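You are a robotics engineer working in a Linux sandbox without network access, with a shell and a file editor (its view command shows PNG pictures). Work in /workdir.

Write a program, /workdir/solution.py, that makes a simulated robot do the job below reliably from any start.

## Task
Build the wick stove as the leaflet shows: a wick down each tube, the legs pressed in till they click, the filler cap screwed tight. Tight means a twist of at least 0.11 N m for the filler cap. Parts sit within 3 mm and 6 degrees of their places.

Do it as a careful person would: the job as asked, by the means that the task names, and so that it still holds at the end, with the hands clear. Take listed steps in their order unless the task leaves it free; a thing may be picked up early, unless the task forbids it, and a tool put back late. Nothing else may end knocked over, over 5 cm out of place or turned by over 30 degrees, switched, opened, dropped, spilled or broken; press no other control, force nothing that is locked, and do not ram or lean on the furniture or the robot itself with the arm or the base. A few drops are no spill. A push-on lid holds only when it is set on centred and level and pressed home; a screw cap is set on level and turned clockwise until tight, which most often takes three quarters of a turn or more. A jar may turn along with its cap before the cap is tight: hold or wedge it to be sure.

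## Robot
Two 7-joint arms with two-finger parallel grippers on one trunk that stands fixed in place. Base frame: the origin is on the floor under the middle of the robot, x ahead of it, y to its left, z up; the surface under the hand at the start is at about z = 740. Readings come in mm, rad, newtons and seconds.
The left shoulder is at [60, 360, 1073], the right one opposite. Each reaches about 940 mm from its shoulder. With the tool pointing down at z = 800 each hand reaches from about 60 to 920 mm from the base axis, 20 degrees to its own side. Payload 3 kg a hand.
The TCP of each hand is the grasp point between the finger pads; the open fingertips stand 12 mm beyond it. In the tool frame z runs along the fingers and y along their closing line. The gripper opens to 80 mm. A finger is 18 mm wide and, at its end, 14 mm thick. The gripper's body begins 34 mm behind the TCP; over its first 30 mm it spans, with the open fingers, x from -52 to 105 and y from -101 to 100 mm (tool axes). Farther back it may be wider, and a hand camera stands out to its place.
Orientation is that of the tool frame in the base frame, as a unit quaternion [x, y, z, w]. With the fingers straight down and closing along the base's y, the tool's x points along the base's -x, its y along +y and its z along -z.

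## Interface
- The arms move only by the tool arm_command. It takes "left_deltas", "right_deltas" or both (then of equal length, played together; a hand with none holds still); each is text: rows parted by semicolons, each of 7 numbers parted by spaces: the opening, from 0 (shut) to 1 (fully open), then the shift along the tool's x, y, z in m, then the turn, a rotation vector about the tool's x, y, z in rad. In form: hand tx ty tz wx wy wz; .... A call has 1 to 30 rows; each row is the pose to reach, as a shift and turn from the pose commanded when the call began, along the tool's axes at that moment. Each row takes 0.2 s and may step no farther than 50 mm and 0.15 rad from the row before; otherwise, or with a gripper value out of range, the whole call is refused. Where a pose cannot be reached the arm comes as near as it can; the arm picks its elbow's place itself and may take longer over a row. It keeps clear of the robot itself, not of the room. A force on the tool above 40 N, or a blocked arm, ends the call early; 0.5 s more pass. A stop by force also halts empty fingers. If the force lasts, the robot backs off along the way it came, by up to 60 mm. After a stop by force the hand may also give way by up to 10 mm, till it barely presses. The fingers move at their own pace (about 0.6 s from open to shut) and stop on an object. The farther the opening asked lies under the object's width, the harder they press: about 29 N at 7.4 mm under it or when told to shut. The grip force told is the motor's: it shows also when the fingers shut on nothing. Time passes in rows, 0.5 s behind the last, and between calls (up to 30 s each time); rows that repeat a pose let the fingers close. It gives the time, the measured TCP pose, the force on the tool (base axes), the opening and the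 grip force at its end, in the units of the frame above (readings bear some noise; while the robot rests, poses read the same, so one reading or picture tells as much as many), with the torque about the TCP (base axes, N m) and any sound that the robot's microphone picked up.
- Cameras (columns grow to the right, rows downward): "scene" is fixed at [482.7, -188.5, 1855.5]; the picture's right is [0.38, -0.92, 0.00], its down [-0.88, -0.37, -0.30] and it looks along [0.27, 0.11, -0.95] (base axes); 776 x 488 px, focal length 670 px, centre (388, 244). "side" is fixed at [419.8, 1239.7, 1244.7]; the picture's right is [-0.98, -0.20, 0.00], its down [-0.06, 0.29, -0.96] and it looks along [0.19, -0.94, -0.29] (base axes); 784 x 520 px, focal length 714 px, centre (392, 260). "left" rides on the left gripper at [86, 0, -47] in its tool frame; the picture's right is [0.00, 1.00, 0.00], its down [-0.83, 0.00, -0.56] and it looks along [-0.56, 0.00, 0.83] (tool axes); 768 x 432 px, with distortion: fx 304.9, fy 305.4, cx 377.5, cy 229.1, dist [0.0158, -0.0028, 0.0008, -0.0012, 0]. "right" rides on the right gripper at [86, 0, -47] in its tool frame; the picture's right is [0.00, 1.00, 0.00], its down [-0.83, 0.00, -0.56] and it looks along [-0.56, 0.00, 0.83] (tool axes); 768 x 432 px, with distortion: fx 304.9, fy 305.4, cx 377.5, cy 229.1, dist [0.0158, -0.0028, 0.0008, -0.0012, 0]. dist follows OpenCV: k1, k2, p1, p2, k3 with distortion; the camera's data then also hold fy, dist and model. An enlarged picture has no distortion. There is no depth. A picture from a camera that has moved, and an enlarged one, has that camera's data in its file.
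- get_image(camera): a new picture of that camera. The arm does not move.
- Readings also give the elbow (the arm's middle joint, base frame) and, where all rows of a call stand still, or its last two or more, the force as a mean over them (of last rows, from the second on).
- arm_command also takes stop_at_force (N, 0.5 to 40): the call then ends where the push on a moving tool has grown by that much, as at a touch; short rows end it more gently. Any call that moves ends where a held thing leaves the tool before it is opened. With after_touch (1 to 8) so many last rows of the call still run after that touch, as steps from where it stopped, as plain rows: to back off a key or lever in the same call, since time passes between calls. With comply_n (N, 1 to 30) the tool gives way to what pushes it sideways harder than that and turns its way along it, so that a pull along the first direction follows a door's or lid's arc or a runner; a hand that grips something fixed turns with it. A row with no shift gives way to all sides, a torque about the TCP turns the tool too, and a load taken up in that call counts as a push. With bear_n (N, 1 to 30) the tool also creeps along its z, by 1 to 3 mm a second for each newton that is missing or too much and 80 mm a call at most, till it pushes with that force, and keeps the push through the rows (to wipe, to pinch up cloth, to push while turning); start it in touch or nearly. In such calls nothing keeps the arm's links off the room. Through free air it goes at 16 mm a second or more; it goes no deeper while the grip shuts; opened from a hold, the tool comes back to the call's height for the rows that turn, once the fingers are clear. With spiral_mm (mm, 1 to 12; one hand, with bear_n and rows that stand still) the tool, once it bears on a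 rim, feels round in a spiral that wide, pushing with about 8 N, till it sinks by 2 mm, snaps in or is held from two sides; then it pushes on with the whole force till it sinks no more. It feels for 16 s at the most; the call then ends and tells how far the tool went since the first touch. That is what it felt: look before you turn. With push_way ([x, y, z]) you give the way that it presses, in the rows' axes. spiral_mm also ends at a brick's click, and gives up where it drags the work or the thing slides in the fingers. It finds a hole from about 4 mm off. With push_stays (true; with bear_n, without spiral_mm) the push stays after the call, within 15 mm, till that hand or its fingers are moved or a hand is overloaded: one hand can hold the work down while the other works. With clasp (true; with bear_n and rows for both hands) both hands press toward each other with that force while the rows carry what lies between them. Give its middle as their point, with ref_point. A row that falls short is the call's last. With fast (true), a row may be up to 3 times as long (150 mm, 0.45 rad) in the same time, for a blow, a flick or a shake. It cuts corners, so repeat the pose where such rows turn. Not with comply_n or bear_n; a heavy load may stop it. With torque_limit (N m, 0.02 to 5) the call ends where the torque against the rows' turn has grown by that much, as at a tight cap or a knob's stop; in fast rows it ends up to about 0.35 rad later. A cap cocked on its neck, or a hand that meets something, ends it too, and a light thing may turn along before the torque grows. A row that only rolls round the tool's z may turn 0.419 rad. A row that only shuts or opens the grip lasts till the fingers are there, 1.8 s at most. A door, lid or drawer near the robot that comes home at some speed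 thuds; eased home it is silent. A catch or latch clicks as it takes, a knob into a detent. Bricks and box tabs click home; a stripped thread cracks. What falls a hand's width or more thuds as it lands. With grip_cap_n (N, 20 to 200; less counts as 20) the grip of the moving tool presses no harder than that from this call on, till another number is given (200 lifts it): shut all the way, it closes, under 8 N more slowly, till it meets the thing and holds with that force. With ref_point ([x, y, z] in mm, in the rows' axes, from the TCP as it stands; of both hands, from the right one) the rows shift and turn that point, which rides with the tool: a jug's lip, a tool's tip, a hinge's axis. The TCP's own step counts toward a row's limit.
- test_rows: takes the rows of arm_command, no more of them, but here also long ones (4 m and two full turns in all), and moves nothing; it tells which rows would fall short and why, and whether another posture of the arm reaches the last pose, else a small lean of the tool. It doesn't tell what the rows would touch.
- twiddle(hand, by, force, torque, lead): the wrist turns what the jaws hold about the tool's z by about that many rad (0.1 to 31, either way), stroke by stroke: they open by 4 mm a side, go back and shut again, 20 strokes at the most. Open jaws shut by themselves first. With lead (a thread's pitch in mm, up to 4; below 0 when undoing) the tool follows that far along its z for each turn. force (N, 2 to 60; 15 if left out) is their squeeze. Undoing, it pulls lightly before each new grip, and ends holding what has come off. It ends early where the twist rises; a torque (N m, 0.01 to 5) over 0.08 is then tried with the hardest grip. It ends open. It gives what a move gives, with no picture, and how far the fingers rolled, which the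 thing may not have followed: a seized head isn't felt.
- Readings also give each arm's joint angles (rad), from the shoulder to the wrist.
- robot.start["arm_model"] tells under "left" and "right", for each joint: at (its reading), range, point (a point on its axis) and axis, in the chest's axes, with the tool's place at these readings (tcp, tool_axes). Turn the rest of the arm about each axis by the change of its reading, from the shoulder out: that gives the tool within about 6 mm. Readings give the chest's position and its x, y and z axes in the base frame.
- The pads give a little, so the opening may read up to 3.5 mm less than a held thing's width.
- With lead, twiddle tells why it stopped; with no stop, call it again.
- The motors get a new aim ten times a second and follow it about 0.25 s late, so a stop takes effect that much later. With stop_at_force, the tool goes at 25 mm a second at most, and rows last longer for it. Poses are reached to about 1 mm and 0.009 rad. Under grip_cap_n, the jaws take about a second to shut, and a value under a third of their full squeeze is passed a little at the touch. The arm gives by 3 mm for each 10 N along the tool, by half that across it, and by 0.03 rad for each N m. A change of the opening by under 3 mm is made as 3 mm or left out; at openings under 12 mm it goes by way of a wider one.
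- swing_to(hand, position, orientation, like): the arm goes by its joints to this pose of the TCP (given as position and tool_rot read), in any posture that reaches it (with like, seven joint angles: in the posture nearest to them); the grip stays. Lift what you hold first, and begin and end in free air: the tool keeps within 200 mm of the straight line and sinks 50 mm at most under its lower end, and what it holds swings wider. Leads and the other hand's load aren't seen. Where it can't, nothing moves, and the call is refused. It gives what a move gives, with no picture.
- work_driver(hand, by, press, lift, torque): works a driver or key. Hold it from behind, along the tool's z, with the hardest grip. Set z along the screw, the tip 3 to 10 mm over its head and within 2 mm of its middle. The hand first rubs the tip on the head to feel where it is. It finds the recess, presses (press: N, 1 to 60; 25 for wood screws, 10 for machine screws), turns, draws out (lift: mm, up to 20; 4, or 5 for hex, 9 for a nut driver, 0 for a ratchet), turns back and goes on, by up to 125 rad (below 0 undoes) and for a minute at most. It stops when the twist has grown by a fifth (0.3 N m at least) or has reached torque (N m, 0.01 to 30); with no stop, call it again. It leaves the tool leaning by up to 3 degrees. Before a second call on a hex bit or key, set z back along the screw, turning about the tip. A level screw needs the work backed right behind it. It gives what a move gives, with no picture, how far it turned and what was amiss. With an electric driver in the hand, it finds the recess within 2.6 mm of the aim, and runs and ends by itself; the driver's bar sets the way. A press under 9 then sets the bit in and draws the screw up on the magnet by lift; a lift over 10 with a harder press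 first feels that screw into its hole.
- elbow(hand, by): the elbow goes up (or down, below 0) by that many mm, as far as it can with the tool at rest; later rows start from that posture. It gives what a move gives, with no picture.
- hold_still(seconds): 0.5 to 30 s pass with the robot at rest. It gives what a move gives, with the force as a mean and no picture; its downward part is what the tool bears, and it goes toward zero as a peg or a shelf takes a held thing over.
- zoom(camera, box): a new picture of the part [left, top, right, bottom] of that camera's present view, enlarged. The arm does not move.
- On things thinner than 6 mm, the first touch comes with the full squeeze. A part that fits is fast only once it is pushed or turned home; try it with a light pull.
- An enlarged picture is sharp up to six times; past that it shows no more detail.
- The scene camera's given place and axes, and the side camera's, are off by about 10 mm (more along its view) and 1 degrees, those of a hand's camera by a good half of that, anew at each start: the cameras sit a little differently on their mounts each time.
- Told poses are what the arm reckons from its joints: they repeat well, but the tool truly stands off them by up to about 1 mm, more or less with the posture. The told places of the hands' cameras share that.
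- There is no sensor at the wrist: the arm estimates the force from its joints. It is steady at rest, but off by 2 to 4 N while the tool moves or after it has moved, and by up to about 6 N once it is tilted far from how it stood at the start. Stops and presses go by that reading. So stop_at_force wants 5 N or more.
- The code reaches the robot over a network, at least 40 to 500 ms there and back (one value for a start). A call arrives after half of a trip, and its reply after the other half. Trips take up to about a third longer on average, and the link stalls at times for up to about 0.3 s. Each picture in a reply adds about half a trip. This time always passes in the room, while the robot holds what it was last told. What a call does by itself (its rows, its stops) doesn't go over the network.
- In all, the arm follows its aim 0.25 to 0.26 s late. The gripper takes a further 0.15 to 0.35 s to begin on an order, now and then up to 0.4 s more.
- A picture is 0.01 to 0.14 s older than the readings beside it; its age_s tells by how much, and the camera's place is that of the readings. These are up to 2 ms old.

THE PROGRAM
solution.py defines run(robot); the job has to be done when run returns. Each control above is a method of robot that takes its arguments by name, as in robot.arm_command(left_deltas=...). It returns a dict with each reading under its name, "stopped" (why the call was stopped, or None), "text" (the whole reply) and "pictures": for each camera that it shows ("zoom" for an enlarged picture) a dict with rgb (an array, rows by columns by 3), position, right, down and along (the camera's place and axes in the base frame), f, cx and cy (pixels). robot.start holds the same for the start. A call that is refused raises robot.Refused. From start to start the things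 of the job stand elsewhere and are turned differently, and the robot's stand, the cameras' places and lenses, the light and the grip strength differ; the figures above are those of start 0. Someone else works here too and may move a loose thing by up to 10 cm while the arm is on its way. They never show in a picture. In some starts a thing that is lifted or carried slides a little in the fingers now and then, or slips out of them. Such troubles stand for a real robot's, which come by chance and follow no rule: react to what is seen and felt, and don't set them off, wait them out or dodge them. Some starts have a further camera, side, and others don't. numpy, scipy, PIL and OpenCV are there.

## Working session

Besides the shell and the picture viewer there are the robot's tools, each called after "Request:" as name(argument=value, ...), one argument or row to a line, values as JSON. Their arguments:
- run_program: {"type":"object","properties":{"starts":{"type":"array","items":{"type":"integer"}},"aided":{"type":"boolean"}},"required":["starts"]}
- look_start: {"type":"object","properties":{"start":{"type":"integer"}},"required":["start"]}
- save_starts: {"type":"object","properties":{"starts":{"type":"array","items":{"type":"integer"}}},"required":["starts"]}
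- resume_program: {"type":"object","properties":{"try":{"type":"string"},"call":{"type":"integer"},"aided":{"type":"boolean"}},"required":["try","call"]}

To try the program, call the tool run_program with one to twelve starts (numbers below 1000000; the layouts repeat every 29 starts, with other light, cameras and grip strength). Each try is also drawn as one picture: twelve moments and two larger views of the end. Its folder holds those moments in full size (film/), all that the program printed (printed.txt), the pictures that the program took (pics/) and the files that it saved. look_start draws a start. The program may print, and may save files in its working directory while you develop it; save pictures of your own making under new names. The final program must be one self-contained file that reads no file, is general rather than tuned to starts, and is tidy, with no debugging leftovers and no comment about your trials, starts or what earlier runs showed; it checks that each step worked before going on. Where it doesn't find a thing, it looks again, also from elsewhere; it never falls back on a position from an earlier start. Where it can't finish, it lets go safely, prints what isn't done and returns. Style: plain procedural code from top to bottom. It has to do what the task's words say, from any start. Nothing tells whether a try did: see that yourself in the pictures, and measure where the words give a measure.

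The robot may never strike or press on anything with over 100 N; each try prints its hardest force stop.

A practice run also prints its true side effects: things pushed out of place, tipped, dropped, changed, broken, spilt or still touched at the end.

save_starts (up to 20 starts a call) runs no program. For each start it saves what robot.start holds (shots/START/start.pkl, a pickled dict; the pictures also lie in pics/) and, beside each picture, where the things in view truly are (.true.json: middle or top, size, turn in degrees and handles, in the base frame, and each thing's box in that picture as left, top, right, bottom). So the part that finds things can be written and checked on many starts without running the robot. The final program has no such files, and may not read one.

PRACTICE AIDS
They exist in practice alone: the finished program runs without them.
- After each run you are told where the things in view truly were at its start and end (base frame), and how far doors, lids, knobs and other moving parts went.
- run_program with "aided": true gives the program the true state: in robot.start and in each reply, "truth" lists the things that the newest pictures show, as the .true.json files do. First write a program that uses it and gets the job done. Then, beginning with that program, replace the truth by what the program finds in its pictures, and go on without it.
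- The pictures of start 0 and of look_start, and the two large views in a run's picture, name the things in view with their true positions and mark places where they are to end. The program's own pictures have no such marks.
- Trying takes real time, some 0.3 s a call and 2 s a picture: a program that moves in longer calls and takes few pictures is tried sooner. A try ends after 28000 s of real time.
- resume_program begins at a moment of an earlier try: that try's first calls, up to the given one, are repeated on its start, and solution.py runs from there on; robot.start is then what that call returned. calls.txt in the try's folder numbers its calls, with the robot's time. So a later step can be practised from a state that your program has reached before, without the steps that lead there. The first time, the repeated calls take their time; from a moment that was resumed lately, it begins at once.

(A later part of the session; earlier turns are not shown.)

```bash
cd /workdir && cat src/a_geom.py src/b_model.py src/c_world.py src/d_arm.py
```

```text
"""Builds the wick stove in the leaflet's order: filler cap, wicks, small sleeve, large sleeve, legs, pan ring.

Things are found and measured by fitting edge models to pictures from the hand cameras.
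Lengths are in mm. Poses are 4 x 4 matrices; many functions also take stacks of them.
"""
import cv2
import numpy as np
from scipy.ndimage import minimum_filter
from scipy.optimize import least_squares
from scipy.spatial.distance import cdist
from scipy.spatial.transform import Rotation

# ---------------------------------------------------------------- geometry

TABLE = 740.0
UP = np.array([0.0, 0.0, 1.0])


def frame(position=(0, 0, 0), turn=(0, 0, 0)):
    position, turn = np.broadcast_arrays(position, turn)
    pose = np.tile(np.eye(4), (*turn.shape[:-1], 1, 1))
    pose[..., :3, :3] = Rotation.from_rotvec(np.array(turn, float)).as_matrix()
    pose[..., :3, 3] = position
    return pose


def upright(x=0, y=0, z=0, yaw=0):
    return frame((x, y, z), np.multiply.outer(yaw, UP))


def sloped(degrees):
    return frame(turn=np.multiply.outer(np.radians(degrees), (0, 1, 0)))


def inverse(pose):
    return np.linalg.inv(pose)


def apply(pose, points):
    return np.asarray(points) @ pose[..., :3, :3].swapaxes(-1, -2) + pose[..., None, :3, 3]


def raised(pose, height):
    return frame(np.multiply.outer(height, UP)) @ pose


def length(vectors):
    return np.linalg.norm(vectors, axis=-1)


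def unit(vectors):
    return vectors / (length(vectors)[..., None] + 1e-9)


def yaw_of(pose):
    return np.arctan2(pose[..., 1, 0], pose[..., 0, 0])


def turn_of(pose):
    return Rotation.from_matrix(pose[..., :3, :3]).as_rotvec()


def apart(first, second):
    return length(first[..., :3, 3] - second[..., :3, 3])


def angle_between(first, second):
    return length(turn_of(inverse(first) @ second))


def polar(radius, degrees):
    return radius * np.cos(np.radians(degrees)), radius * np.sin(np.radians(degrees))


def combined(firsts, seconds):
    """Every pose of the first stack, followed by every pose of the second."""
    return (np.reshape(firsts, (-1, 1, 4, 4)) @ seconds).reshape(-1, 4, 4)


def thinned(rows, count):
    return rows[np.unique(np.linspace(0, len(rows) - 1, count).astype(int))]


def grid(xs, ys, zs):
    return np.stack(np.meshgrid(xs, ys, zs), -1).reshape(-1, 3)


def poses_around(pose, span, step, yaws=(0,), lifts=(0,)):
    steps = np.arange(-(span // step), span // step + 1) * step
    shifts = grid(steps, steps, lifts)[:, None]
    poses = np.tile(np.float32(upright(yaw=yaws) @ pose), (len(shifts), 1, 1, 1))
    poses[..., :3, 3] = pose[:3, 3] + shifts
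    return poses.reshape(-1, 4, 4)


# ---------------------------------------------------------------- shapes
# An edge is a row: point, tangent, and how far the outline stands off the point as seen by a camera.
# A solid is a tube along z: x, y, inner radius, outer radius, bottom, top.

def circle(x, y, z, radius):
    a = np.linspace(0, 2 * np.pi, int(8 * np.sqrt(radius)), endpoint=False)
    return np.c_[x + radius * np.cos(a), y + radius * np.sin(a), z + 0 * a, -np.sin(a), np.cos(a), 0 * a, 0 * a]


def line(start, end, aside=0.0):
    way = np.subtract(end, start)
    count = int(2 * np.sqrt(length(way)))
    along = (np.arange(count) + 0.5) / count
    return np.c_[start + along[:, None] * way, np.tile([*unit(way), aside], (count, 1))]


def flanks(x, y, radius, bottom, top):
    return np.vstack([line((x, y, bottom), (x, y, top), side * radius) for side in (1, -1)])


def rectangle(x, y, z):
    corners = [(x, y, z), (-x, y, z), (-x, -y, z), (x, -y, z)]
    return np.vstack([line(corners[i - 1], corners[i]) for i in range(4)])


def bevel(x, y, z, radius, lower_radius, depth):
    return np.vstack([circle(x, y, z, radius), circle(x, y, z - depth, lower_radius)])


def shape(height, edges, solids, repeats=0):
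    """repeats is how often the shape looks the same in a full turn, or 0 if it is round."""
    return dict(height=height, edges=np.vstack(edges), solids=solids, repeats=repeats)


TUBES = [polar(41, 30 + 60 * i) for i in range(6)]
SOCKETS = [polar(95, 60 + 120 * i) for i in range(3)]
WICK_HOLES = [(x, y) for x in (-40, 0, 40) for y in (-20, 20)]
LEG_HOLES = [(x, 0) for x in (-45, 0, 45)]
NECK = circle(97, 0, 85.3, 8.4)
SHAPES = {
    'tank': shape(
        104,
        [bevel(0, 0, 103.1, 62.5, 59.9, 0), circle(0, 0, 104, 21), bevel(0, 0, 50, 113, 119.7, 8.3),
         NECK, flanks(97, 0, 10.3, 52, 74)]
        + [bevel(x, y, 95.4, 6.5, 4.4, 2.3) for x, y in TUBES]
        + [bevel(x, y, 70.1, 7.8, 5.7, 2) for x, y in SOCKETS] + [circle(x, y, 70.1, 10.5) for x, y in SOCKETS],
        [(0, 0, 0, 119.7, 0, 41.7), (0, 0, 0, 113, 0, 50), (0, 0, 0, 62.5, 50, 93), (0, 0, 59, 62.5, 92, 103),
         (0, 0, 0, 23.5, 92, 101), (97, 0, 0, 10.3, 50, 85)] + [(x, y, 0, 10.5, 50, 68) for x, y in SOCKETS], 1),
    'ring': shape(
        31,
        [bevel(0, 0, 13, r, r, 3.8) for r in (84.2, 105.8)] + [bevel(x, y, 13.7, 3.6, 13.5, 13.5) for x, y in SOCKETS]
        + [line((*polar(43, a), z), (*polar(end, a), z), side)
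           for a in (0, 120, 240) for side in (-2.4, 2.4) for z, end in ((15.1, 82), (29.7, 102))],
        [(0, 0, 84.2, 105.8, 9.2, 13)] + [(x, y, 0, 13.5, 0, 13.7) for x, y in SOCKETS]
        + [(*polar(r, a), 0, 2.4, 15, 29.7) for a in (0, 120, 240) for r in range(42, 104, 4)], 3),
    'large sleeve': shape(
        70.4, [bevel(0, 0, z, 56.9, 53.7, 0) for z in (0, 70.4)] + [flanks(0, 0, 56.9, 0, 70)],
        [(0, 0, 53.7, 56.9, 0, 70.4)]),
    'leg block': shape(
        30, [rectangle(70, 28, 30)] + [circle(x, y, 30, 6.3) for x, y in LEG_HOLES],
        [(x, y, 6.3, 28, 0, 30) for x, y in LEG_HOLES], 2),
    'wick block': shape(
        26, [rectangle(62, 40, 26)] + [circle(x, y, 26, 5) for x, y in WICK_HOLES],
        [(x, y, 5, 20, 0, 26) for x, y in WICK_HOLES], 2),
    'small sleeve': shape(
        72, [bevel(0, 0, 69, 28, 28, 69), circle(0, 0, 0, 25), flanks(0, 0, 28, 0, 69)], [(0, 0, 0, 28, 0, 69)]),
    'cap': shape(
        22, [bevel(0, 0, 0, 16, 13.2, 0), circle(0, 0, 1.5, 11.6), bevel(0, 0, 22, 14, 15.9, 3),
             flanks(0, 0, 16.2, 1, 18)],
        [(0, 0, 0, 15.9, 1.5, 19), (0, 0, 13.2, 15.9, 0, 2), (0, 0, 0, 14, 18, 22)]),
    'wick': shape(
        63, [bevel(0, 0, 63, 3.1, 3.1, 63), flanks(0, 0, 4, 2, 46), flanks(0, 0, 4, 46, 61)],
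        [(0, 0, 0, 4, 2, 61), (0, 0, 0, 3.1, 0, 63)]),
    'leg': shape(
        131, [bevel(0, 0, 117.5, 5.5, 5.5, 115.5), flanks(0, 0, 5.5, 2, 117), flanks(0, 0, 3, 118, 127)],
        [(0, 0, 0, 5.5, 2, 117.5), (0, 0, 0, 3, 0, 130)]),
}
# Spots on a thing, and the bounds of their brightness (against the whole picture), redness and yellowness.
COLOURS = {
    'tank': (circle(0, 0, 50, 108), (0, -9, -9), (9, -0.2, 9)),
    'ring': (circle(0, 0, 13, 95), (0, -9, -9), (0.8, 0.22, 9)),
    'large sleeve': (circle(0, 0, 70.4, 55.3), (0.6, -0.25, -9), (9, 0.2, 9)),
    'small sleeve': (circle(0, 0, 70, 20), (0.6, -0.25, -9), (9, 0.16, 9)),
    'cap': (circle(0, 0, 21, 14), (0.4, 0.18, 0.45), (9, 9, 9)),
    'wick': (line((0, 0, 2), (0, 0, 61)), (0.8, -0.25, -9), (9, 0.16, 9)),
    'leg': (line((0, 0, 2), (0, 0, 117)), (0, -9, -9), (0.7, 9, 9)),
}


# ---------------------------------------------------------------- what is where

SIDES = {'left': 1, 'right': -1}
readings = {}  # the robot's newest readings
openings = {}  # hand: the opening asked of it
mounts = {}  # hand: how its camera sits off the place that the robot tells
things = {}  # name: (holder, pose in the holder); a holder is 'room', 'nowhere', a hand or another thing
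heard = set()  # holds 'snap' if there has been a click since a part was last lifted
aims = []  # the tool pose last aimed at
shunned = []  # the tool poses that led to trouble with the present part


class Trouble(Exception):
    """A step did not work."""


def kind(name):
    return name.rstrip(' 123456')


def where(name):
    if name in ('room', 'nowhere'):
        return np.eye(4)
    if name in SIDES:
        return frame(readings[name + '_position'], Rotation.from_quat(readings[name + '_tool_rot']).as_rotvec())
    holder, pose = things[name]
    return where(holder) @ pose


def centre_of(name):
    return upright(z=SHAPES[kind(name)]['height'] / 2)


def middle(name, pose=None):
    return ((where(name) if pose is None else pose) @ centre_of(name))[..., :3, 3]


def ends(name):
    """A part's own axes, and the same turned end for end."""
    return centre_of(name) @ frame(turn=[(0, 0, 0), (np.pi, 0, 0)]) @ inverse(centre_of(name))


def note(name, pose, holder=None):
    holder = holder or things[name][0]
    things[name] = holder, inverse(where(holder)) @ frame(pose[:3, 3], turn_of(pose))


def lose(name):
    note(name, where(name), 'nowhere')


def held_by(holder):
    return [name for name in things if things[name][0] == holder]


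def family(name):
    return [name] + [member for child in held_by(name) for member in family(child)]


def known():
    return [name for root in ('room', *SIDES) for name in family(root)[1:]]


def outline(name):
    return np.vstack([apply(where(member), SHAPES[kind(member)]['edges'][:, :3]) for member in family(name)])


def skin(name):
    """Points all over a part, about its middle, on which it can come to rest."""
    points = np.vstack([circle(x, y, z, outer)[:, :3] for x, y, _, outer, bottom, top in SHAPES[kind(name)]['solids']
                        for z in np.linspace(bottom, top, 2 + int((top - bottom) / 14))])
    return apply(inverse(centre_of(name)), thinned(points, 400))


def cells(points):
    return np.round((points[..., :2] + (0, 1000)) / 2).clip(0, 999).astype(np.int32)


def height_map(skip=None, margin=0):
    """The top of whatever stands on the table, but for one thing, in cells of 2 mm and widened by margin."""
    heights = np.full((1000, 1000), TABLE, np.float32)
    for name in set(family('room')[1:]) - set(family(skip)):
        pose = where(name)
        pieces = [(apply(pose, bevel(x, y, top, outer, outer, top - bottom)[:, :3]), inner)
                  for x, y, inner, outer, bottom, top in SHAPES[kind(name)]['solids']]
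        for points, inner in [(apply(pose, SHAPES[name]['edges'][:, :3]), 0)] if name.endswith('block') else pieces:
            layer = np.zeros_like(heights)
            cv2.fillConvexPoly(layer, cv2.convexHull(cells(points)), float(points[:, 2].max()))
            if inner and abs(pose[2, 2]) > 0.99:
                cv2.circle(layer, cells(points.mean(0)).tolist(), int(inner / 2), 0, -1)
            np.maximum(heights, layer, out=heights)
    return cv2.dilate(heights, cv2.getStructuringElement(cv2.MORPH_ELLIPSE, (margin + 1, margin + 1)))


def clearance(heights, points):
    """How far each set of points could sink before it meets the height map."""
    spots = cells(points)
    return (points[..., 2] - heights[spots[..., 1], spots[..., 0]]).min(-1)


def gap_under(name):
    return clearance(height_map(name), apply(where(name) @ centre_of(name), skin(name)))


def box_points(x, y, z, spacing):
    return grid(*[np.linspace(low, high, 2 + int((high - low) / spacing)) for low, high in (x, y, z)])


def hand_points(opening):
    """Points that fill the fingers, the gripper's body, the camera and the flange, in the tool's axes."""
    half = opening / 2
    finger = np.vstack([box_points((-9, 9), (half, half + 14), (-8, 12), 6),
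                        box_points((-10, 10), (half, half + 20), (-18, -9), 8),
                        box_points((-11, 11), (half, half + 27), (-34, -19), 10)])
    return np.vstack([finger, finger * (1, -1, 1),
                      box_points((-22, 22), (-101, 101), (-44, -34), 11),
                      box_points((-32, 32), (-101, 101), (-64, -54), 14),
                      box_points((-52, -20), (-35, 35), (-90, -47), 14),
                      box_points((35, 107), (-45, 45), (-78, -44), 14),
                      box_points((-55, 55), (-55, 55), (-200, -100), 30)])


# ---------------------------------------------------------------- reach

def shoulder(hand):
    return np.add(readings['chest position'], readings['arm_model'][hand]['point'][0])


def bearing(hand, position):
    way = np.subtract(position, shoulder(hand))
    return np.arctan2(way[..., 1], way[..., 0])


def arm_length(hands, poses):
    """How far out the nearest of these hands has to go to each pose."""
    return np.min([length(poses[..., :2, 3] - shoulder(hand)[:2]) for hand in hands], 0)


def nearer_hand(position):
    return min(SIDES, key=lambda hand: length(position - shoulder(hand)))


def other_hand(hand):
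    return 'left' if hand == 'right' else 'right'


def tool_pose(position, heading, tilt):
    """Fingers down and camera toward heading; a tilt (degrees) swings the fingers forward and the camera up."""
    return upright(*position, heading) @ sloped(-tilt) @ np.diag([1, -1, -1, 1])


def facing(hand, position, tilt, swivel=0):
    """A tool pose with the camera away from the shoulder, or swivelled outward from there (degrees)."""
    return tool_pose(position, bearing(hand, position) + SIDES[hand] * np.radians(swivel), tilt)


def lean_and_swivel(hand, pose):
    axis = np.cross(-UP, pose[..., :3, 2])
    lean = unit(axis) * np.arctan2(length(axis), -pose[..., 2, 2])[..., None]
    swivel = np.degrees(yaw_of(frame(turn=-lean) @ pose) - bearing(hand, pose[..., :3, 3])) * SIDES[hand]
    return lean, (swivel + 45) % 360 - 45


def outward(hand, pose):
    """How much of the tool's lean is straight away from the shoulder."""
    return (pose[..., :2, 2] * unit(pose[..., :2, 3] - shoulder(hand)[:2])).sum(-1)


def sideways(hand, pose):
    return length(pose[..., :2, 2]) - outward(hand, pose)


def wrist_bend(hand, pose):
    """About how far the wrist is bent (rad). While it is nearly straight, the arm steers the tool poorly."""
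    way = pose[..., :3, 3] - shoulder(hand)
    return 0.002 * length(way[..., :2]) + 0.0018 * way[..., 2] - 1.6 * outward(hand, pose) - 0.13


def twist(hand):
    """How far the upper arm or the forearm is rolled (rad)."""
    return np.abs(readings[hand + '_joint angles'])[[2, 4]].max()


def easy(hand, pose):
    """Whether the arm takes this pose in its plain posture, elbow up and forearm untwisted."""
    lean, swivel = lean_and_swivel(hand, pose)
    return (abs(swivel - 135) < 152) & (length(lean) < 0.66) & (sideways(hand, pose) < 0.3)


def overreach(hand, pose):
    flange = pose[..., :3, 3] - 207 * pose[..., :3, 2] - shoulder(hand)
    return np.hypot(length(np.cross(flange, pose[..., :3, 2])) - 88, (flange * pose[..., :3, 2]).sum(-1)) - 709


def within_reach(hand, pose, spare=0):
    """The same tool pose, drawn in toward the shoulder if it is too far out."""
    pose = pose.copy()
    for _ in range(5):
        excess = np.maximum(0, overreach(hand, pose) + spare)
        pose[..., :2, 3] -= unit(pose[..., :2, 3] - shoulder(hand)[:2]) * excess[..., None]
    return pose


# ---------------------------------------------------------------- moving

def command(robot, hand, poses, **options):
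    """Take the tool through these poses. Give the reason if it was stopped."""
    rows = [(openings[hand] / 80, *step[:3, 3] / 1000, *turn_of(step)) for step in inverse(where(hand)) @ poses]
    text = ';'.join(' '.join(f'{value:.6f}' for value in row) for row in rows)
    take_note(hand, robot.arm_command(**{hand + '_deltas': text}, **options))
    return readings['stopped']


def take_note(hand, reply):
    readings.update(reply)
    if 'snap' in reply['text']:
        heard.add('snap')
    for name in held_by(hand):
        if readings[hand + '_width'] < 1.5 or 'left the tool' in reply['text']:
            lose(name)
            raise Trouble(f'the {name} slipped out of the {hand} hand')


def path(hand, goal, stride):
    """Poses along a straight line, the wrist turning the way round that keeps it off its limit."""
    start = where(hand)
    (first_lean, first_swivel), (last_lean, last_swivel) = lean_and_swivel(hand, start), lean_and_swivel(hand, goal)
    swivels = np.radians(np.unwrap([first_swivel, last_swivel], discont=325, period=360)) * SIDES[hand]
    first = np.r_[start[:3, 3], first_lean, bearing(hand, start[:3, 3]) + swivels[0]]
    last = np.r_[goal[:3, 3], last_lean, bearing(hand, goal[:3, 3]) + swivels[1]]
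    count = 1 + int(max(apart(start, goal) / stride, length((last - first)[3:]) / 0.125))
    return [within_reach(hand, frame(step[:3], step[3:6]) @ tool_pose((0, 0, 0), step[6], 0))
            for step in np.linspace(first, last, count + 1)[1:]]


def move(robot, hand, goal, stride=35):
    poses = path(hand, goal, stride)
    stopped = command(robot, hand, poses[:22])
    if stopped or apart(where(hand), poses[:22][-1]) > 6 or angle_between(where(hand), poses[:22][-1]) > 0.06:
        raise Trouble(f'the {hand} arm did not get there: {stopped or "out of its reach"}')
    if len(poses) > 22:
        move(robot, hand, goal, stride)


def feel(robot, hand, goal, force=7):
    """Go down slowly, stop at a touch, and leave no push behind."""
    stopped = command(robot, hand, path(hand, goal, max(3, apart(where(hand), goal) / 28)), stop_at_force=force)
    short = where(hand)[2, 3] - goal[2, 3]
    if short > 2 and not stopped:
        command(robot, hand, [raised(where(hand), short)])


def set_jaws(robot, hand, opening, force=200):
    openings[hand] = opening
    command(robot, hand, [where(hand)] * 2, grip_cap_n=force)
    return readings[hand + '_width']


def aloft(hand, pose):
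    """The same tool pose, raised until the hand and its load pass over everything on the table."""
    load = [apply(inverse(where(hand)), outline(name)) for name in held_by(hand)]
    lowest = apply(pose, np.vstack([hand_points(80), *load]))[:, 2].min()
    highest = max([TABLE + 137] + [outline(name)[:, 2].max() for name in held_by('room') + ['tank']])
    return raised(pose, max(0, highest + (60 if held_by('nowhere') else 25) - lowest))


def rise(robot, hand):
    if apart(where(hand), aloft(hand, where(hand))) > 2:
        move(robot, hand, aloft(hand, where(hand)), 20)


def park(robot, hand):
    """Take the hand aside, and there bring the arm back into its plain posture if it has drifted from that."""
    rest = facing(hand, (600, 20 + 400 * SIDES[hand], TABLE + 320), 20, 20)
    rest = raised(aloft(hand, rest), 60) if held_by(hand) else rest
    if apart(where(hand), rest) > 10:
        rise(robot, hand)
        move(robot, hand, rest)
    if twist(hand) > 0.7:
        take_note(hand, robot.swing_to(hand=hand, position=rest[:3, 3].tolist(), like=[0, -0.1, 0, 2.3, 0, 0.6, -2.8],
                                       orientation=Rotation.from_rotvec(turn_of(rest)).as_quat().tolist()))


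def travel(robot, hand, goal, opening=None):
    """Go up, across and down to the goal."""
    rise(robot, hand)
    if twist(hand) > 1.3 and easy(hand, where(hand)) and apart(aloft(hand, goal), where(hand)) > 60:
        park(robot, hand)
    openings[hand] = opening or openings[hand]
    if apart(goal, aloft(hand, goal)) > 2:
        move(robot, hand, aloft(hand, goal))
    move(robot, hand, goal)


def make_way(robot, hand):
    park(robot, other_hand(hand))
```

```bash
cd /workdir && cat src/e_sight.py src/f_look.py
```

```text
# ---------------------------------------------------------------- fitting shapes to pictures

CAMERA = np.array([[0, -0.827, -0.562, 86], [1, 0, 0, 0], [0, -0.562, 0.827, -47], [0, 0, 0, 1]])
# How freely a fit may shift a thing along x, y and z, and turn it about them.
ON_TABLE = (10, 10, 0, 0, 0, 0.1)
ANY_WAY = (20, 20, 20, 0.1, 0.1, 0.1)
IN_HAND = (1.5, 1, 1.5, 0.01, 0.02, 0.02)
IN_SEAT = (1, 1, 3, 0.02, 0.02, 0.02)


def take_view(robot, hand, points=None):
    """A picture from a hand's camera, enlarged to these points if there are any."""
    lens = robot.start['pictures'][hand]
    size = np.array(lens['rgb'].shape[1::-1])
    low, high = 0 * size, size
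    if points is not None:
        points = apply(inverse(where(hand) @ CAMERA @ mounts.get(hand, np.eye(4))), points)
        pixels = points[:, :2] / points[:, 2:].clip(20) * lens['f'] + (lens['cx'], lens['cy'])
        low, high = (pixels.min(0) - 25).clip(0, size - 80), (pixels.max(0) + 25).clip(80, size)
    return make_view(hand, robot.zoom(camera=hand, box=[int(value) for value in (*low, *high)])['pictures']['zoom'])


def make_view(hand, picture):
    axes = np.c_[picture['right'], picture['down'], picture['along']]
    red, green, blue = cv2.split(np.float32(picture['rgb']) + 20)
    half = readings[hand + '_width'] / 2
    fingers = [(x, side * (half + y), 0, radius, bottom, top) for side in (1, -1) for x, y, radius, bottom, top
               in ((-6, 4.5, 4, -9, 13), (6, 4.5, 4, -9, 13), (0, 11, 10.5, -9, 13), (0, 15, 14, -40, -9))]
    return dict(hand=hand, tool=where(hand), fingers=fingers,
                camera=frame(picture['position'], turn_of(axes)) @ mounts.get(hand, np.eye(4)),
                f=picture['f'], centre=np.float32([picture['cx'], picture['cy']]),
                tones=cv2.merge([(red + green + blue) / 3, 1.5 * (red - green), 1.2 * (green - blue)]))


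def project(view, edges, poses):
    """The edges' pixels, their normals in the picture, and their points in the camera's axes."""
    seen_from, edges = np.float32(inverse(view['camera']) @ poses), np.float32(edges)
    points, tangents = apply(seen_from, edges[:, :3]), edges[:, 3:6] @ seen_from[..., :3, :3].swapaxes(-1, -2)
    normals = unit(np.cross(points, tangents))
    points += normals * edges[:, 6:]
    return points[..., :2] / points[..., 2:].clip(1) * view['f'] + view['centre'], unit(normals[..., :2]), points


def framed(view, pixels):
    return ((pixels > 3) & (pixels < np.array(view['tones'].shape[1::-1]) - 4)).all(-1)


def sample(image, pixels):
    return cv2.remap(image, np.float32(pixels), None, cv2.INTER_LINEAR, borderMode=cv2.BORDER_REPLICATE)


def behind(view, points, pose, solids):
    """Which of these points, given in the camera's axes, the solids hide."""
    camera = inverse(pose) @ view['camera']
    eye, rays = camera[:3, 3], points @ camera[:3, :3].T
    hidden = np.zeros(len(points), bool)
    for x, y, inner, outer, bottom, top in solids:
        offset = eye[:2] - (x, y)
        span = np.sort(((bottom + 0.2, top - 0.2) - eye[2:]) / (rays[:, 2:] + 1e-9)).clip(0, 1)
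        closest = (-rays[:, :2] @ offset / (length(rays[:, :2]) ** 2 + 1e-9)).clip(*span.T)
        radii = length(offset + np.c_[span, closest][..., None] * rays[:, None, :2])
        hidden |= (span[:, 0] < span[:, 1]) & (radii.min(1) < outer - 0.3) & (radii.max(1) > inner + 0.3)
    return hidden


def in_sight(view, edges, pose):
    """Those of the edges that neither the fingers nor any known thing hides."""
    pixels, _, points = project(view, edges, pose)
    shown = framed(view, pixels) & ~behind(view, points, view['tool'], view['fingers'])
    for name in known():
        shown &= ~behind(view, points, where(name), SHAPES[kind(name)]['solids'])
    return edges[shown]


def edges_of(name, whole=False):
    """The edges of a thing in its own axes; with whole, also those of the parts that sit in it."""
    rows = []
    for member in family(name) if whole else [name]:
        pose, edges = inverse(where(name)) @ where(member), SHAPES[kind(member)]['edges']
        rows.append(np.c_[apply(pose, edges[:, :3]), edges[:, 3:6] @ pose[:3, :3].T, edges[:, 6]])
    return np.vstack(rows)


def edge_offsets(view, pixels, normals, reach):
    """How far along each normal the picture has a like edge, and whether it has one within reach."""
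    blur = max(0.8, reach / 8)
    tones = cv2.GaussianBlur(view['tones'], (0, 0), blur)
    offsets = np.linspace(-reach, reach, 33)
    spots = pixels[:, None] + normals[:, None] * offsets[:, None]
    light = sample(tones, spots)[..., 0].mean(1, keepdims=True)
    across, along = [length(sample(tones, spots + step) - sample(tones, spots - step)) / light
                     for step in (0.7 * blur * normals[:, None], 0.7 * blur * normals[:, None, ::-1] * (1, -1))]
    before, here, after = across[:, :-2], across[:, 1:-1], across[:, 2:]
    peaks = (here >= before) & (here > after) & (here > np.maximum(0.03, 1.7 * along[:, 1:-1]))
    exact = offsets[1:-1] + peaks * reach / 32 * (before - after) / np.minimum(before - 2 * here + after, -1e-6)
    best = np.arange(len(pixels)), np.argmax(peaks * np.sqrt(here) * np.exp(-(exact / reach) ** 2), 1)
    return exact[best], peaks[best]


def misfit(view, edges, pose, pivot, reach):
    """Per edge: how a shift and turn about the pivot moves it, how far off it is, if it is seen, and a pixel's size."""
    pixels, normals, points = project(view, edges, pose)
    grain = points[:, 2] / view['f']
    offsets, found = edge_offsets(view, pixels, normals, max(2, reach / grain.mean()))
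    camera = inverse(pivot) @ view['camera']
    pulls = np.c_[normals, -(normals * points[:, :2]).sum(1) / points[:, 2]] @ camera[:3, :3].T
    return np.c_[pulls, np.cross(apply(camera, points), pulls)], offsets * grain, found, grain


def fit(views, name, freedom, reaches=(2.5, 1.5, 1, 0.8), pivot=None, whole=False):
    """Move a thing's noted pose onto its edges in the pictures. Give the share of them that match, and their count."""
    pivot = frame(middle(name)) if pivot is None else pivot
    sights = [(view, in_sight(view, edges_of(name, whole), where(name))) for view in views]
    sights = [(view, edges) for view, edges in sights if len(edges) >= 12]
    if not sights:
        return 0, 0
    stiffness, total = (np.array(freedom) + 1e-6) ** -2.0, np.zeros(6)
    for reach in reaches:
        misfits = [misfit(view, edges, where(name), pivot, reach) for view, edges in sights]
        slopes, offsets, found, grain = map(np.concatenate, zip(*misfits))
        step, noise = np.zeros(6), np.maximum(0.7 * grain, reach / 3)
        for _ in range(5):
            weighted = slopes.T * found / (noise ** 2 + (offsets - slopes @ step) ** 2) / 4
            step = np.linalg.solve(weighted @ slopes + np.diag(stiffness), weighted @ offsets - stiffness * total)
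        total += step
        note(name, pivot @ frame(step[:3], step[3:]) @ inverse(pivot) @ where(name))
    return np.mean(found & (abs(offsets - slopes @ step) < np.maximum(grain, 0.5))), len(found)


def fronting(view, edges, poses):
    """Which edges of a round part are on its near side or its near end, in each of these poses."""
    rays = apply(inverse(poses), [view['camera'][:3, 3]]) - edges[:, :3]
    return (rays[..., 2] * (edges[:, 2] - edges[:, 2].mean()) > 0) | ((rays * edges[:, :3])[..., :2].sum(-1) >= 0)


def agreement(view, edges, poses, tolerance, front_only=False):
    """For each of many poses, how well the picture's edges run along the shape's."""
    depth = np.median(project(view, edges, thinned(poses, 50))[2][..., 2])
    blur = max(0.8, 0.4 * tolerance * view['f'] / max(depth, 80))
    tones = cv2.GaussianBlur(view['tones'], (0, 0), blur)
    gx, gy = cv2.Sobel(tones, -1, 1, 0, scale=blur / 8), cv2.Sobel(tones, -1, 0, 1, scale=blur / 8)
    xx, yy, xy = (gx * gx).sum(2), (gy * gy).sum(2), (gx * gy).sum(2)
    ways = cv2.merge([xx - yy, 2 * xy]) / (xx + yy + (0.025 * tones[..., 0]) ** 2)[..., None]
    ways = cv2.GaussianBlur(ways, (0, 0), blur)
    ways[[0, -1]] = ways[:, [0, -1]] = 0
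    scores = []
    for batch in np.array_split(poses, 1 + len(poses) // 2000):
        pixels, normals, _ = project(view, edges, batch)
        (nx, ny), (cosine, sine) = normals.T, sample(ways, pixels).T
        weights = fronting(view, edges, batch).T + 0.01 if front_only else None
        scores.append(np.average(cosine * (nx * nx - ny * ny) + sine * 2 * nx * ny, 0, weights))
    return np.concatenate(scores)


def best_two(scores):
    """The mean of the two best views' scores, since a thing may be hidden in the others."""
    return np.sort(scores, 0)[-2:].mean(0)


def best_poses(views, edges, poses, tolerance, count, front_only=False):
    """The poses that agree best with the views, the best first."""
    if not len(poses):
        return poses
    scores = best_two([agreement(view, edges, poses, tolerance, front_only) for view in views])
    return poses[np.argsort(-scores)[:count]]


def evidence(views, name, poses, tolerance):
    """For poses close to the noted one: how much the edges in sight speak for each, or else against it."""
    total = np.zeros(len(poses))
    for view in views:
        edges = in_sight(view, edges_of(name), where(name))
        if len(edges):
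            total += len(edges) * (agreement(view, edges, poses, tolerance) - 0.3)
    return total


def colour_mask(view, name):
    """Where the picture has the colour of this thing."""
    _, low, high = COLOURS[kind(name)]
    light, red, yellow = cv2.split(cv2.GaussianBlur(view['tones'], (0, 0), 1))
    colours = cv2.merge([light / np.median(light), red / light, yellow / light])
    return np.float32(((colours > low) & (colours < high)).all(2))


def colour_fits(view, name):
    if kind(name) not in COLOURS:
        return True
    pixels = project(view, in_sight(view, COLOURS[kind(name)][0], where(name)), where(name))[0]
    return len(pixels) > 0 and sample(colour_mask(view, name), pixels[None]).mean() > 0.45


# ---------------------------------------------------------------- finding things in pictures

def settle(view, name, span, turn):
    """Fit a thing that is within span and turn of its noted pose. Parts on the tank count only where they hide it."""
    calibrated, centre = view['hand'] in mounts, centre_of(name)
    edges = in_sight(view, edges_of(name, True), where(name))
    if len(edges) < 20:
        return 0, 0
    yaws, lifts = np.arange(-turn, turn + 0.01, 0.05), [0] if calibrated else range(-24, 25, 6)
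    poses = poses_around(where(name) @ centre, span, 3, yaws, lifts) @ inverse(centre)
    note(name, best_poses([view], edges, best_poses([view], thinned(edges, 60), poses, 3, 1000), 3, 1)[0])
    if not calibrated:
        fit([view], name, ANY_WAY, (5, 4, 3))
    whole = name != 'tank' or len(in_sight(view, edges_of(name), where(name))) < 50
    return fit([view], name, ON_TABLE if calibrated else ANY_WAY, whole=whole)


def find_neck(view):
    """Of the three ways in which the tank fits the picture, take the one that puts its neck, bare or capped, right."""
    poses = where('tank') @ upright(yaw=np.radians([0, 120, 240]))
    scores = np.max([agreement(view, mark, poses, 1) for mark in (NECK, bevel(97, 0, 94, 14, 15.9, 3))], 0)
    note('tank', poses[scores.argmax()])
    return scores.max() > 0.4


def search(view, name):
    """Look all over the picture for a thing that stands upright on the table, and note where it is."""
    repeats, heights, before = SHAPES[kind(name)]['repeats'], height_map(name), things[name]
    note(name, upright(*view['camera'][:2, 3], TABLE, yaw_of(before[1])), 'room')
    edges = edges_of(name, True)
    edges = edges[(edges[:, 2] > 12) & (concentric(edges) | (repeats == 2))]
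    poses = poses_around(where(name), 600, 5, np.arange(-1.55, 1.6, 0.1) if repeats == 2 else [0])
    tops = project(view, np.array([[0, 0, edges[:, 2].max(), 1, 0, 0, 0]]), poses)[0][:, 0]
    poses = poses[framed(view, tops) & (clearance(heights, poses[:, None, :3, 3]) > -1)]
    poses = best_poses([view], thinned(edges, 300), best_poses([view], thinned(edges, 30), poses, 5, 8000), 5, 8000)
    best, best_support = before, 0.62
    for pose in distinct(name, poses, 4, 15):
        note(name, pose)
        support, count = settle(view, name, 6, 0.1 if repeats in (0, 2) else np.pi / 3)
        support *= min(1, count / min(200, 0.4 * len(edges_of(name)))) * colour_fits(view, name)
        if support > best_support and (name != 'tank' or find_neck(view)):
            best, best_support = things[name], support
    things[name] = best
    return best is not before


def distinct(name, poses, count, spacing=10):
    """The first few poses of a thing that differ in where its middle is or how its axis lies."""
    chosen, middles, axes, left = [], middle(name, poses), poses[:, :3, 2], np.ones(len(poses), bool)
    while left.any() and len(chosen) < count:
        chosen.append(left.argmax())
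        left &= length(middles - middles[chosen[-1]]) + 30 * length(np.cross(axes, axes[chosen[-1]])) > spacing
    return poses[chosen]


def concentric(edges):
    """Which edges look the same however their thing is turned about its axis."""
    return abs((edges[:, :2] * edges[:, 3:5]).sum(1)) < 1


def resting_poses(name, spot, span=160, step=4):
    """The poses near a spot in which a fallen part could have come to rest, on the table or on other things."""
    slopes, ways = np.arange(0, 181, 7.5), np.radians(np.arange(0, 360, 7.5))
    attitudes, points = combined(upright(yaw=ways), sloped(slopes)), skin(name)
    size, rim = 2 * span // step, 120 // step
    xs, ys = (spot[axis] - span + step * np.arange(-rim, size + rim) for axis in (0, 1))
    ground = -clearance(minimum_filter(height_map(name), 3 if name == 'ring' else 7), grid(xs, ys, 0)[:, None])
    windows = np.lib.stride_tricks.sliding_window_view(np.float32(ground).reshape(len(ys), len(xs)), (size, size))
    levels = []
    for attitude in attitudes:
        x, y, z = np.float32(apply(attitude, points)).T
        under = windows[np.int32(np.round(y / step)) + rim, np.int32(np.round(x / step)) + rim]
        levels.append((under - z[:, None, None]).max(0))
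    levels = np.reshape(levels, (len(ways), len(slopes), -1))
    stable = levels < minimum_filter(levels, (1, 3, 1)) + 0.3
    stable[16 if SHAPES[kind(name)]['repeats'] else 1:, [0, -1]] = False
    way, slope, cell = np.nonzero(stable)
    poses = np.float32(attitudes)[way * len(slopes) + slope]
    poses[:, :3, 3] = grid(xs[rim:-rim], ys[rim:-rim], 0)[cell] + np.outer(levels[stable], UP)
    return poses @ np.float32(inverse(centre_of(name)))


def likely_poses(views, name, poses):
    """Sift these poses of a part by colour, then by edges, down to a handful."""
    spots, edges, centre = thinned(COLOURS[kind(name)][0], 6), edges_of(name), centre_of(name)
    masks, shares = [colour_mask(view, name) for view in views], []
    for batch in np.array_split(poses, 1 + len(poses) // 20000):
        shares += [best_two([sample(mask, project(view, spots, batch)[0]).mean(1) for view, mask in zip(views, masks)])]
    edges, tolerance = edges[concentric(edges)], 1.7 + length(skin(name)).max() / 30
    poses = best_poses(views, thinned(edges, 40), poses[np.concatenate(shares) > 0.4], tolerance, 6000, True)
    poses = distinct(name, best_poses(views, edges, poses, tolerance, 6000, True), 40)
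    nudges = np.random.default_rng(0).normal(size=(2, 400, 3))
    nudges = centre @ frame(2 * nudges[0], nudges[1] * (0.07, 0.07, 0)) @ inverse(centre)
    poses = combined(poses, combined(nudges, ends(name)))
    return distinct(name, best_poses(views, edges, poses, 0.6 * tolerance, len(poses), True), 10)


def doubled(name):
    """Whether a part is noted where another of its kind is known to be."""
    poses = np.array([where(other) for other in known() if kind(other) == kind(name)])
    return len(distinct(name, poses, len(poses), 25)) < len(poses)


def search_fallen(views, name, poses):
    """Of these poses, note the one in which the part best fits the views, and tell whether there is one."""
    lengthwise = raised(np.eye(4), np.linspace(-0.2, 0.2, 41) * SHAPES[kind(name)]['height'])
    variants = combined(lengthwise, upright(yaw=np.radians(range(0, 120 if name == 'ring' else 1, 2))))
    best, most = things[name], 0
    for pose in likely_poses(views, name, poses):
        note(name, pose, 'room')
        fit(views, name, ANY_WAY, (4, 3, 2))
        for way_up in where(name) @ ends(name):
            note(name, way_up)
            note(name, way_up @ variants[evidence(views, name, way_up @ variants, 1.5).argmax()])
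            support, count = fit(views, name, ANY_WAY)
            weight = evidence(views, name, where(name)[None], 0.7)[0] * (1 if abs(gap_under(name)) < 2 else 0.6)
            if support > 0.55 and count >= 30 and weight > most and not doubled(name):
                best, most = things[name], weight
    things[name] = best
    return most > 0


# ---------------------------------------------------------------- looking

LOOKOUTS = [('left', 620, 230), ('right', 620, -230), ('left', 780, 300), ('right', 760, -300),
            ('left', 560, 420), ('left', 560, 60), ('right', 560, -380), ('right', 730, -60)]


def find(robot, names, hands=tuple(SIDES)):
    """Go from lookout to lookout until these things are seen standing on the table."""
    for hand, x, y in LOOKOUTS:
        if hand in hands and set(names) - set(known()):
            make_way(robot, hand)
            travel(robot, hand, facing(hand, (x, y, TABLE + 350), 36), None if held_by(hand) else 80)
            view = take_view(robot, hand)
            for name in names:
                if name not in known():
                    search(view, name)


def look(robot, hand, name):
    """Measure a thing on the table anew. Give the view if it still is where it was noted; else look for it."""
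    before = where(name)
    view = take_view(robot, hand, outline(name))
    span = 30 if hand not in mounts else 0 if kind(name) in BLOCKS else 9
    littered = name == 'tank' and set(held_by('nowhere')) & set(ORDER)
    if settle(view, name, span, 0.1)[0] >= (0.43 if littered else 0.55):
        return view if length(middle(name) - middle(name, before)) < 4 or hand not in mounts else None
    note(name, before, 'nowhere')
    if before[2, 2] > 0.99 and before[2, 3] < TABLE + 2 and not search(take_view(robot, hand), name):
        find(robot, [name], list(mounts) or [hand])
    if name not in known():
        raise Trouble(f'the {name} is not where it was')
    return None


def calibrate(robot, hand):
    """Work out how the hand's camera sits on its mount, from views of the tank from three sides."""
    sightings, plate = [], upright(z=100)
    make_way(robot, hand)
    for tilt, swivel, back, height in ((30, 0, 35, 200), (0, 90, 0, 205), (0, 180, 0, 205)):
        spot = where('tank')[:3, 3] + UP * height
        spot[:2] -= unit(spot[:2] - shoulder(hand)[:2]) * back
        travel(robot, hand, within_reach(hand, facing(hand, spot, tilt, swivel)), 80)
        view = look(robot, hand, 'tank')
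        if not view:
            raise Trouble('the tank has moved')
        sightings.append((view['camera'], inverse(view['camera']) @ where('tank') @ plate))
    guess = [0, 0, 0, 0, 0, 0, *where('tank')[:2, 3], yaw_of(where('tank'))]
    result = least_squares(mismatch, guess, x_scale='jac', args=(sightings, plate))
    if abs(result.fun).max() > 1.5:
        raise Trouble(f'the views of the tank from the {hand} camera do not agree')
    mounts[hand] = frame(result.x[:3], result.x[3:6])
    note('tank', upright(*result.x[6:8], TABLE, result.x[8]))


def mismatch(values, sightings, plate):
    back = inverse(upright(*values[6:8], TABLE, values[8]) @ plate)
    errors = [back @ camera @ frame(values[:3], values[3:6]) @ seen for camera, seen in sightings]
    return np.ravel([(*error[:3, 3], *turn_of(error) * 200) for error in errors])


def measure_held(robot, hand, name):
    """Measure how a part sits in the fingers, where it may slide and swing. Tell whether it sits about as noted."""
    tool, before = where(hand), where(name)
    view = take_view(robot, hand, np.vstack([outline(name), outline(name) - 15 * UP]))
    edges, results = in_sight(view, edges_of(name), before), []
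    if len(edges) < 12:
        return True
    sinks = np.arange(-33, 5, 1.5)
    shifts = frame(apply(upright(yaw=yaw_of(tool)), grid(np.arange(-9, 10, 1.5), 0, sinks)))
    swung = combined(shifts, tool @ sloped(np.arange(-36, 37, 2)) @ things[name][1])
    for poses, doubt in ((before[None], 0), (raised(before, sinks), 0.06), (swung, 0.12)):
        note(name, best_poses([view], thinned(edges, 80), poses, 1.2, 1)[0])
        support, _ = fit([view], name, IN_HAND, (2.5, 1.5, 1, 0.7), tool)
        slid = where(name) @ inverse(before) @ tool
        doubt += 0.6 * angle_between(tool, slid) + 0.03 * length((slid - tool)[:2, 3])
        results.append((support + agreement(view, edges, where(name)[None], 0.7)[0] - doubt, support, where(name)))
    _, support, pose = max(results, key=lambda result: result[0])
    note(name, pose if support > 0.5 else before)
    if support < 0.3:
        raise Trouble(f'the {name} is not seen in the fingers')
    return apart(before, where(name)) < 5 and angle_between(before, where(name)) < 0.08


def lookouts_at(hand, spot):
    """Tool poses that show a spot from four sides, keeping off the leaflet and the walls."""
    ahead, poses = upright(*spot[:2], TABLE + 240, bearing(hand, spot)), []
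    for x, y, tilt in ((-120, -90, 36), (-120, 90, 36), (20, 90, 10), (20, -90, 10)):
        position = apply(ahead, [(x, y, 0)])[0].clip((500, -410, 0), (820, 430, 2000))
        poses.append(within_reach(hand, aloft(hand, facing(hand, position, tilt)), 10))
    return poses


def views_of(robot, spot, span):
    hand, views = nearer_hand(spot), []
    make_way(robot, hand)
    for pose in lookouts_at(hand, spot):
        travel(robot, hand, pose, 80)
        views.append(take_view(robot, hand, spot + grid((-span, span), (-span, span), (-20, 20))))
    return views


def find_fallen(robot, name, holes):
    """Look for a part that may lie any way up or stand in one of these holes, first where it was last."""
    last = np.r_[middle(name)[:2], TABLE]
    spots = grid((660, 900), range(-450, 600, 260), TABLE)
    for spot in [last, *spots[np.argsort(length(spots - last))]]:
        if search_fallen(views_of(robot, spot, 200), name, np.vstack([resting_poses(name, spot), holes])):
            spot, guess = middle(name), where(name)
            views = views_of(robot, spot, length(skin(name)).max())
            if search_fallen(views, name, np.vstack([resting_poses(name, spot, 12, 2), [guess]])):
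                x, y, z = where(name)[:3, 2]
                if not SHAPES[kind(name)]['repeats']:
                    note(name, upright(*where(name)[:3, 3], np.arctan2(y, x)) @ sloped(np.degrees(np.arccos(z))))
                if abs(gap_under(name)) < 2:
                    note(name, raised(where(name), -gap_under(name)))
                return
            note(name, frame(last), 'nowhere')
    raise Trouble(f'the {name} is nowhere to be seen')


def sits(robot, name, seats):
    """Tell whether a part is seen in one of these seats on the tank, from where a hand is or else from other sides."""
    spot = middle(name, where('tank') @ seats[0])
    hand = min(SIDES, key=lambda side: length(where(side)[:3, 3] - spot))
    for attempt in range(5):
        things[name] = 'tank', seats[0]
        if attempt or length(where(hand)[:2, 3] - spot[:2]) > 80 or not easy(hand, where(hand)):
            make_way(robot, hand)
            travel(robot, hand, lookouts_at(hand, middle('tank'))[attempt - 2], 80)
        view = look(robot, hand, 'tank')
        for seat in seats if view else []:
            things[name] = 'tank', seat
            support, count = fit([view], name, IN_SEAT)
            if support > 0.66 and count >= 20 and off_place(name, 'tank', seat) < 2.7:
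                return True
    lose(name)
    return False


def off_place(name, holder, place):
    """How far a part is from a place on a holder; 2 degrees of lean count as 1 mm."""
    pose = where(holder) @ place
    lean = length(pose[:3, 2] - where(name)[:3, 2])
    turn = angle_between(pose, where(name)) if SHAPES[kind(name)]['repeats'] else lean
    return max(length(middle(name, pose) - middle(name)), np.degrees(turn) / 2)
```

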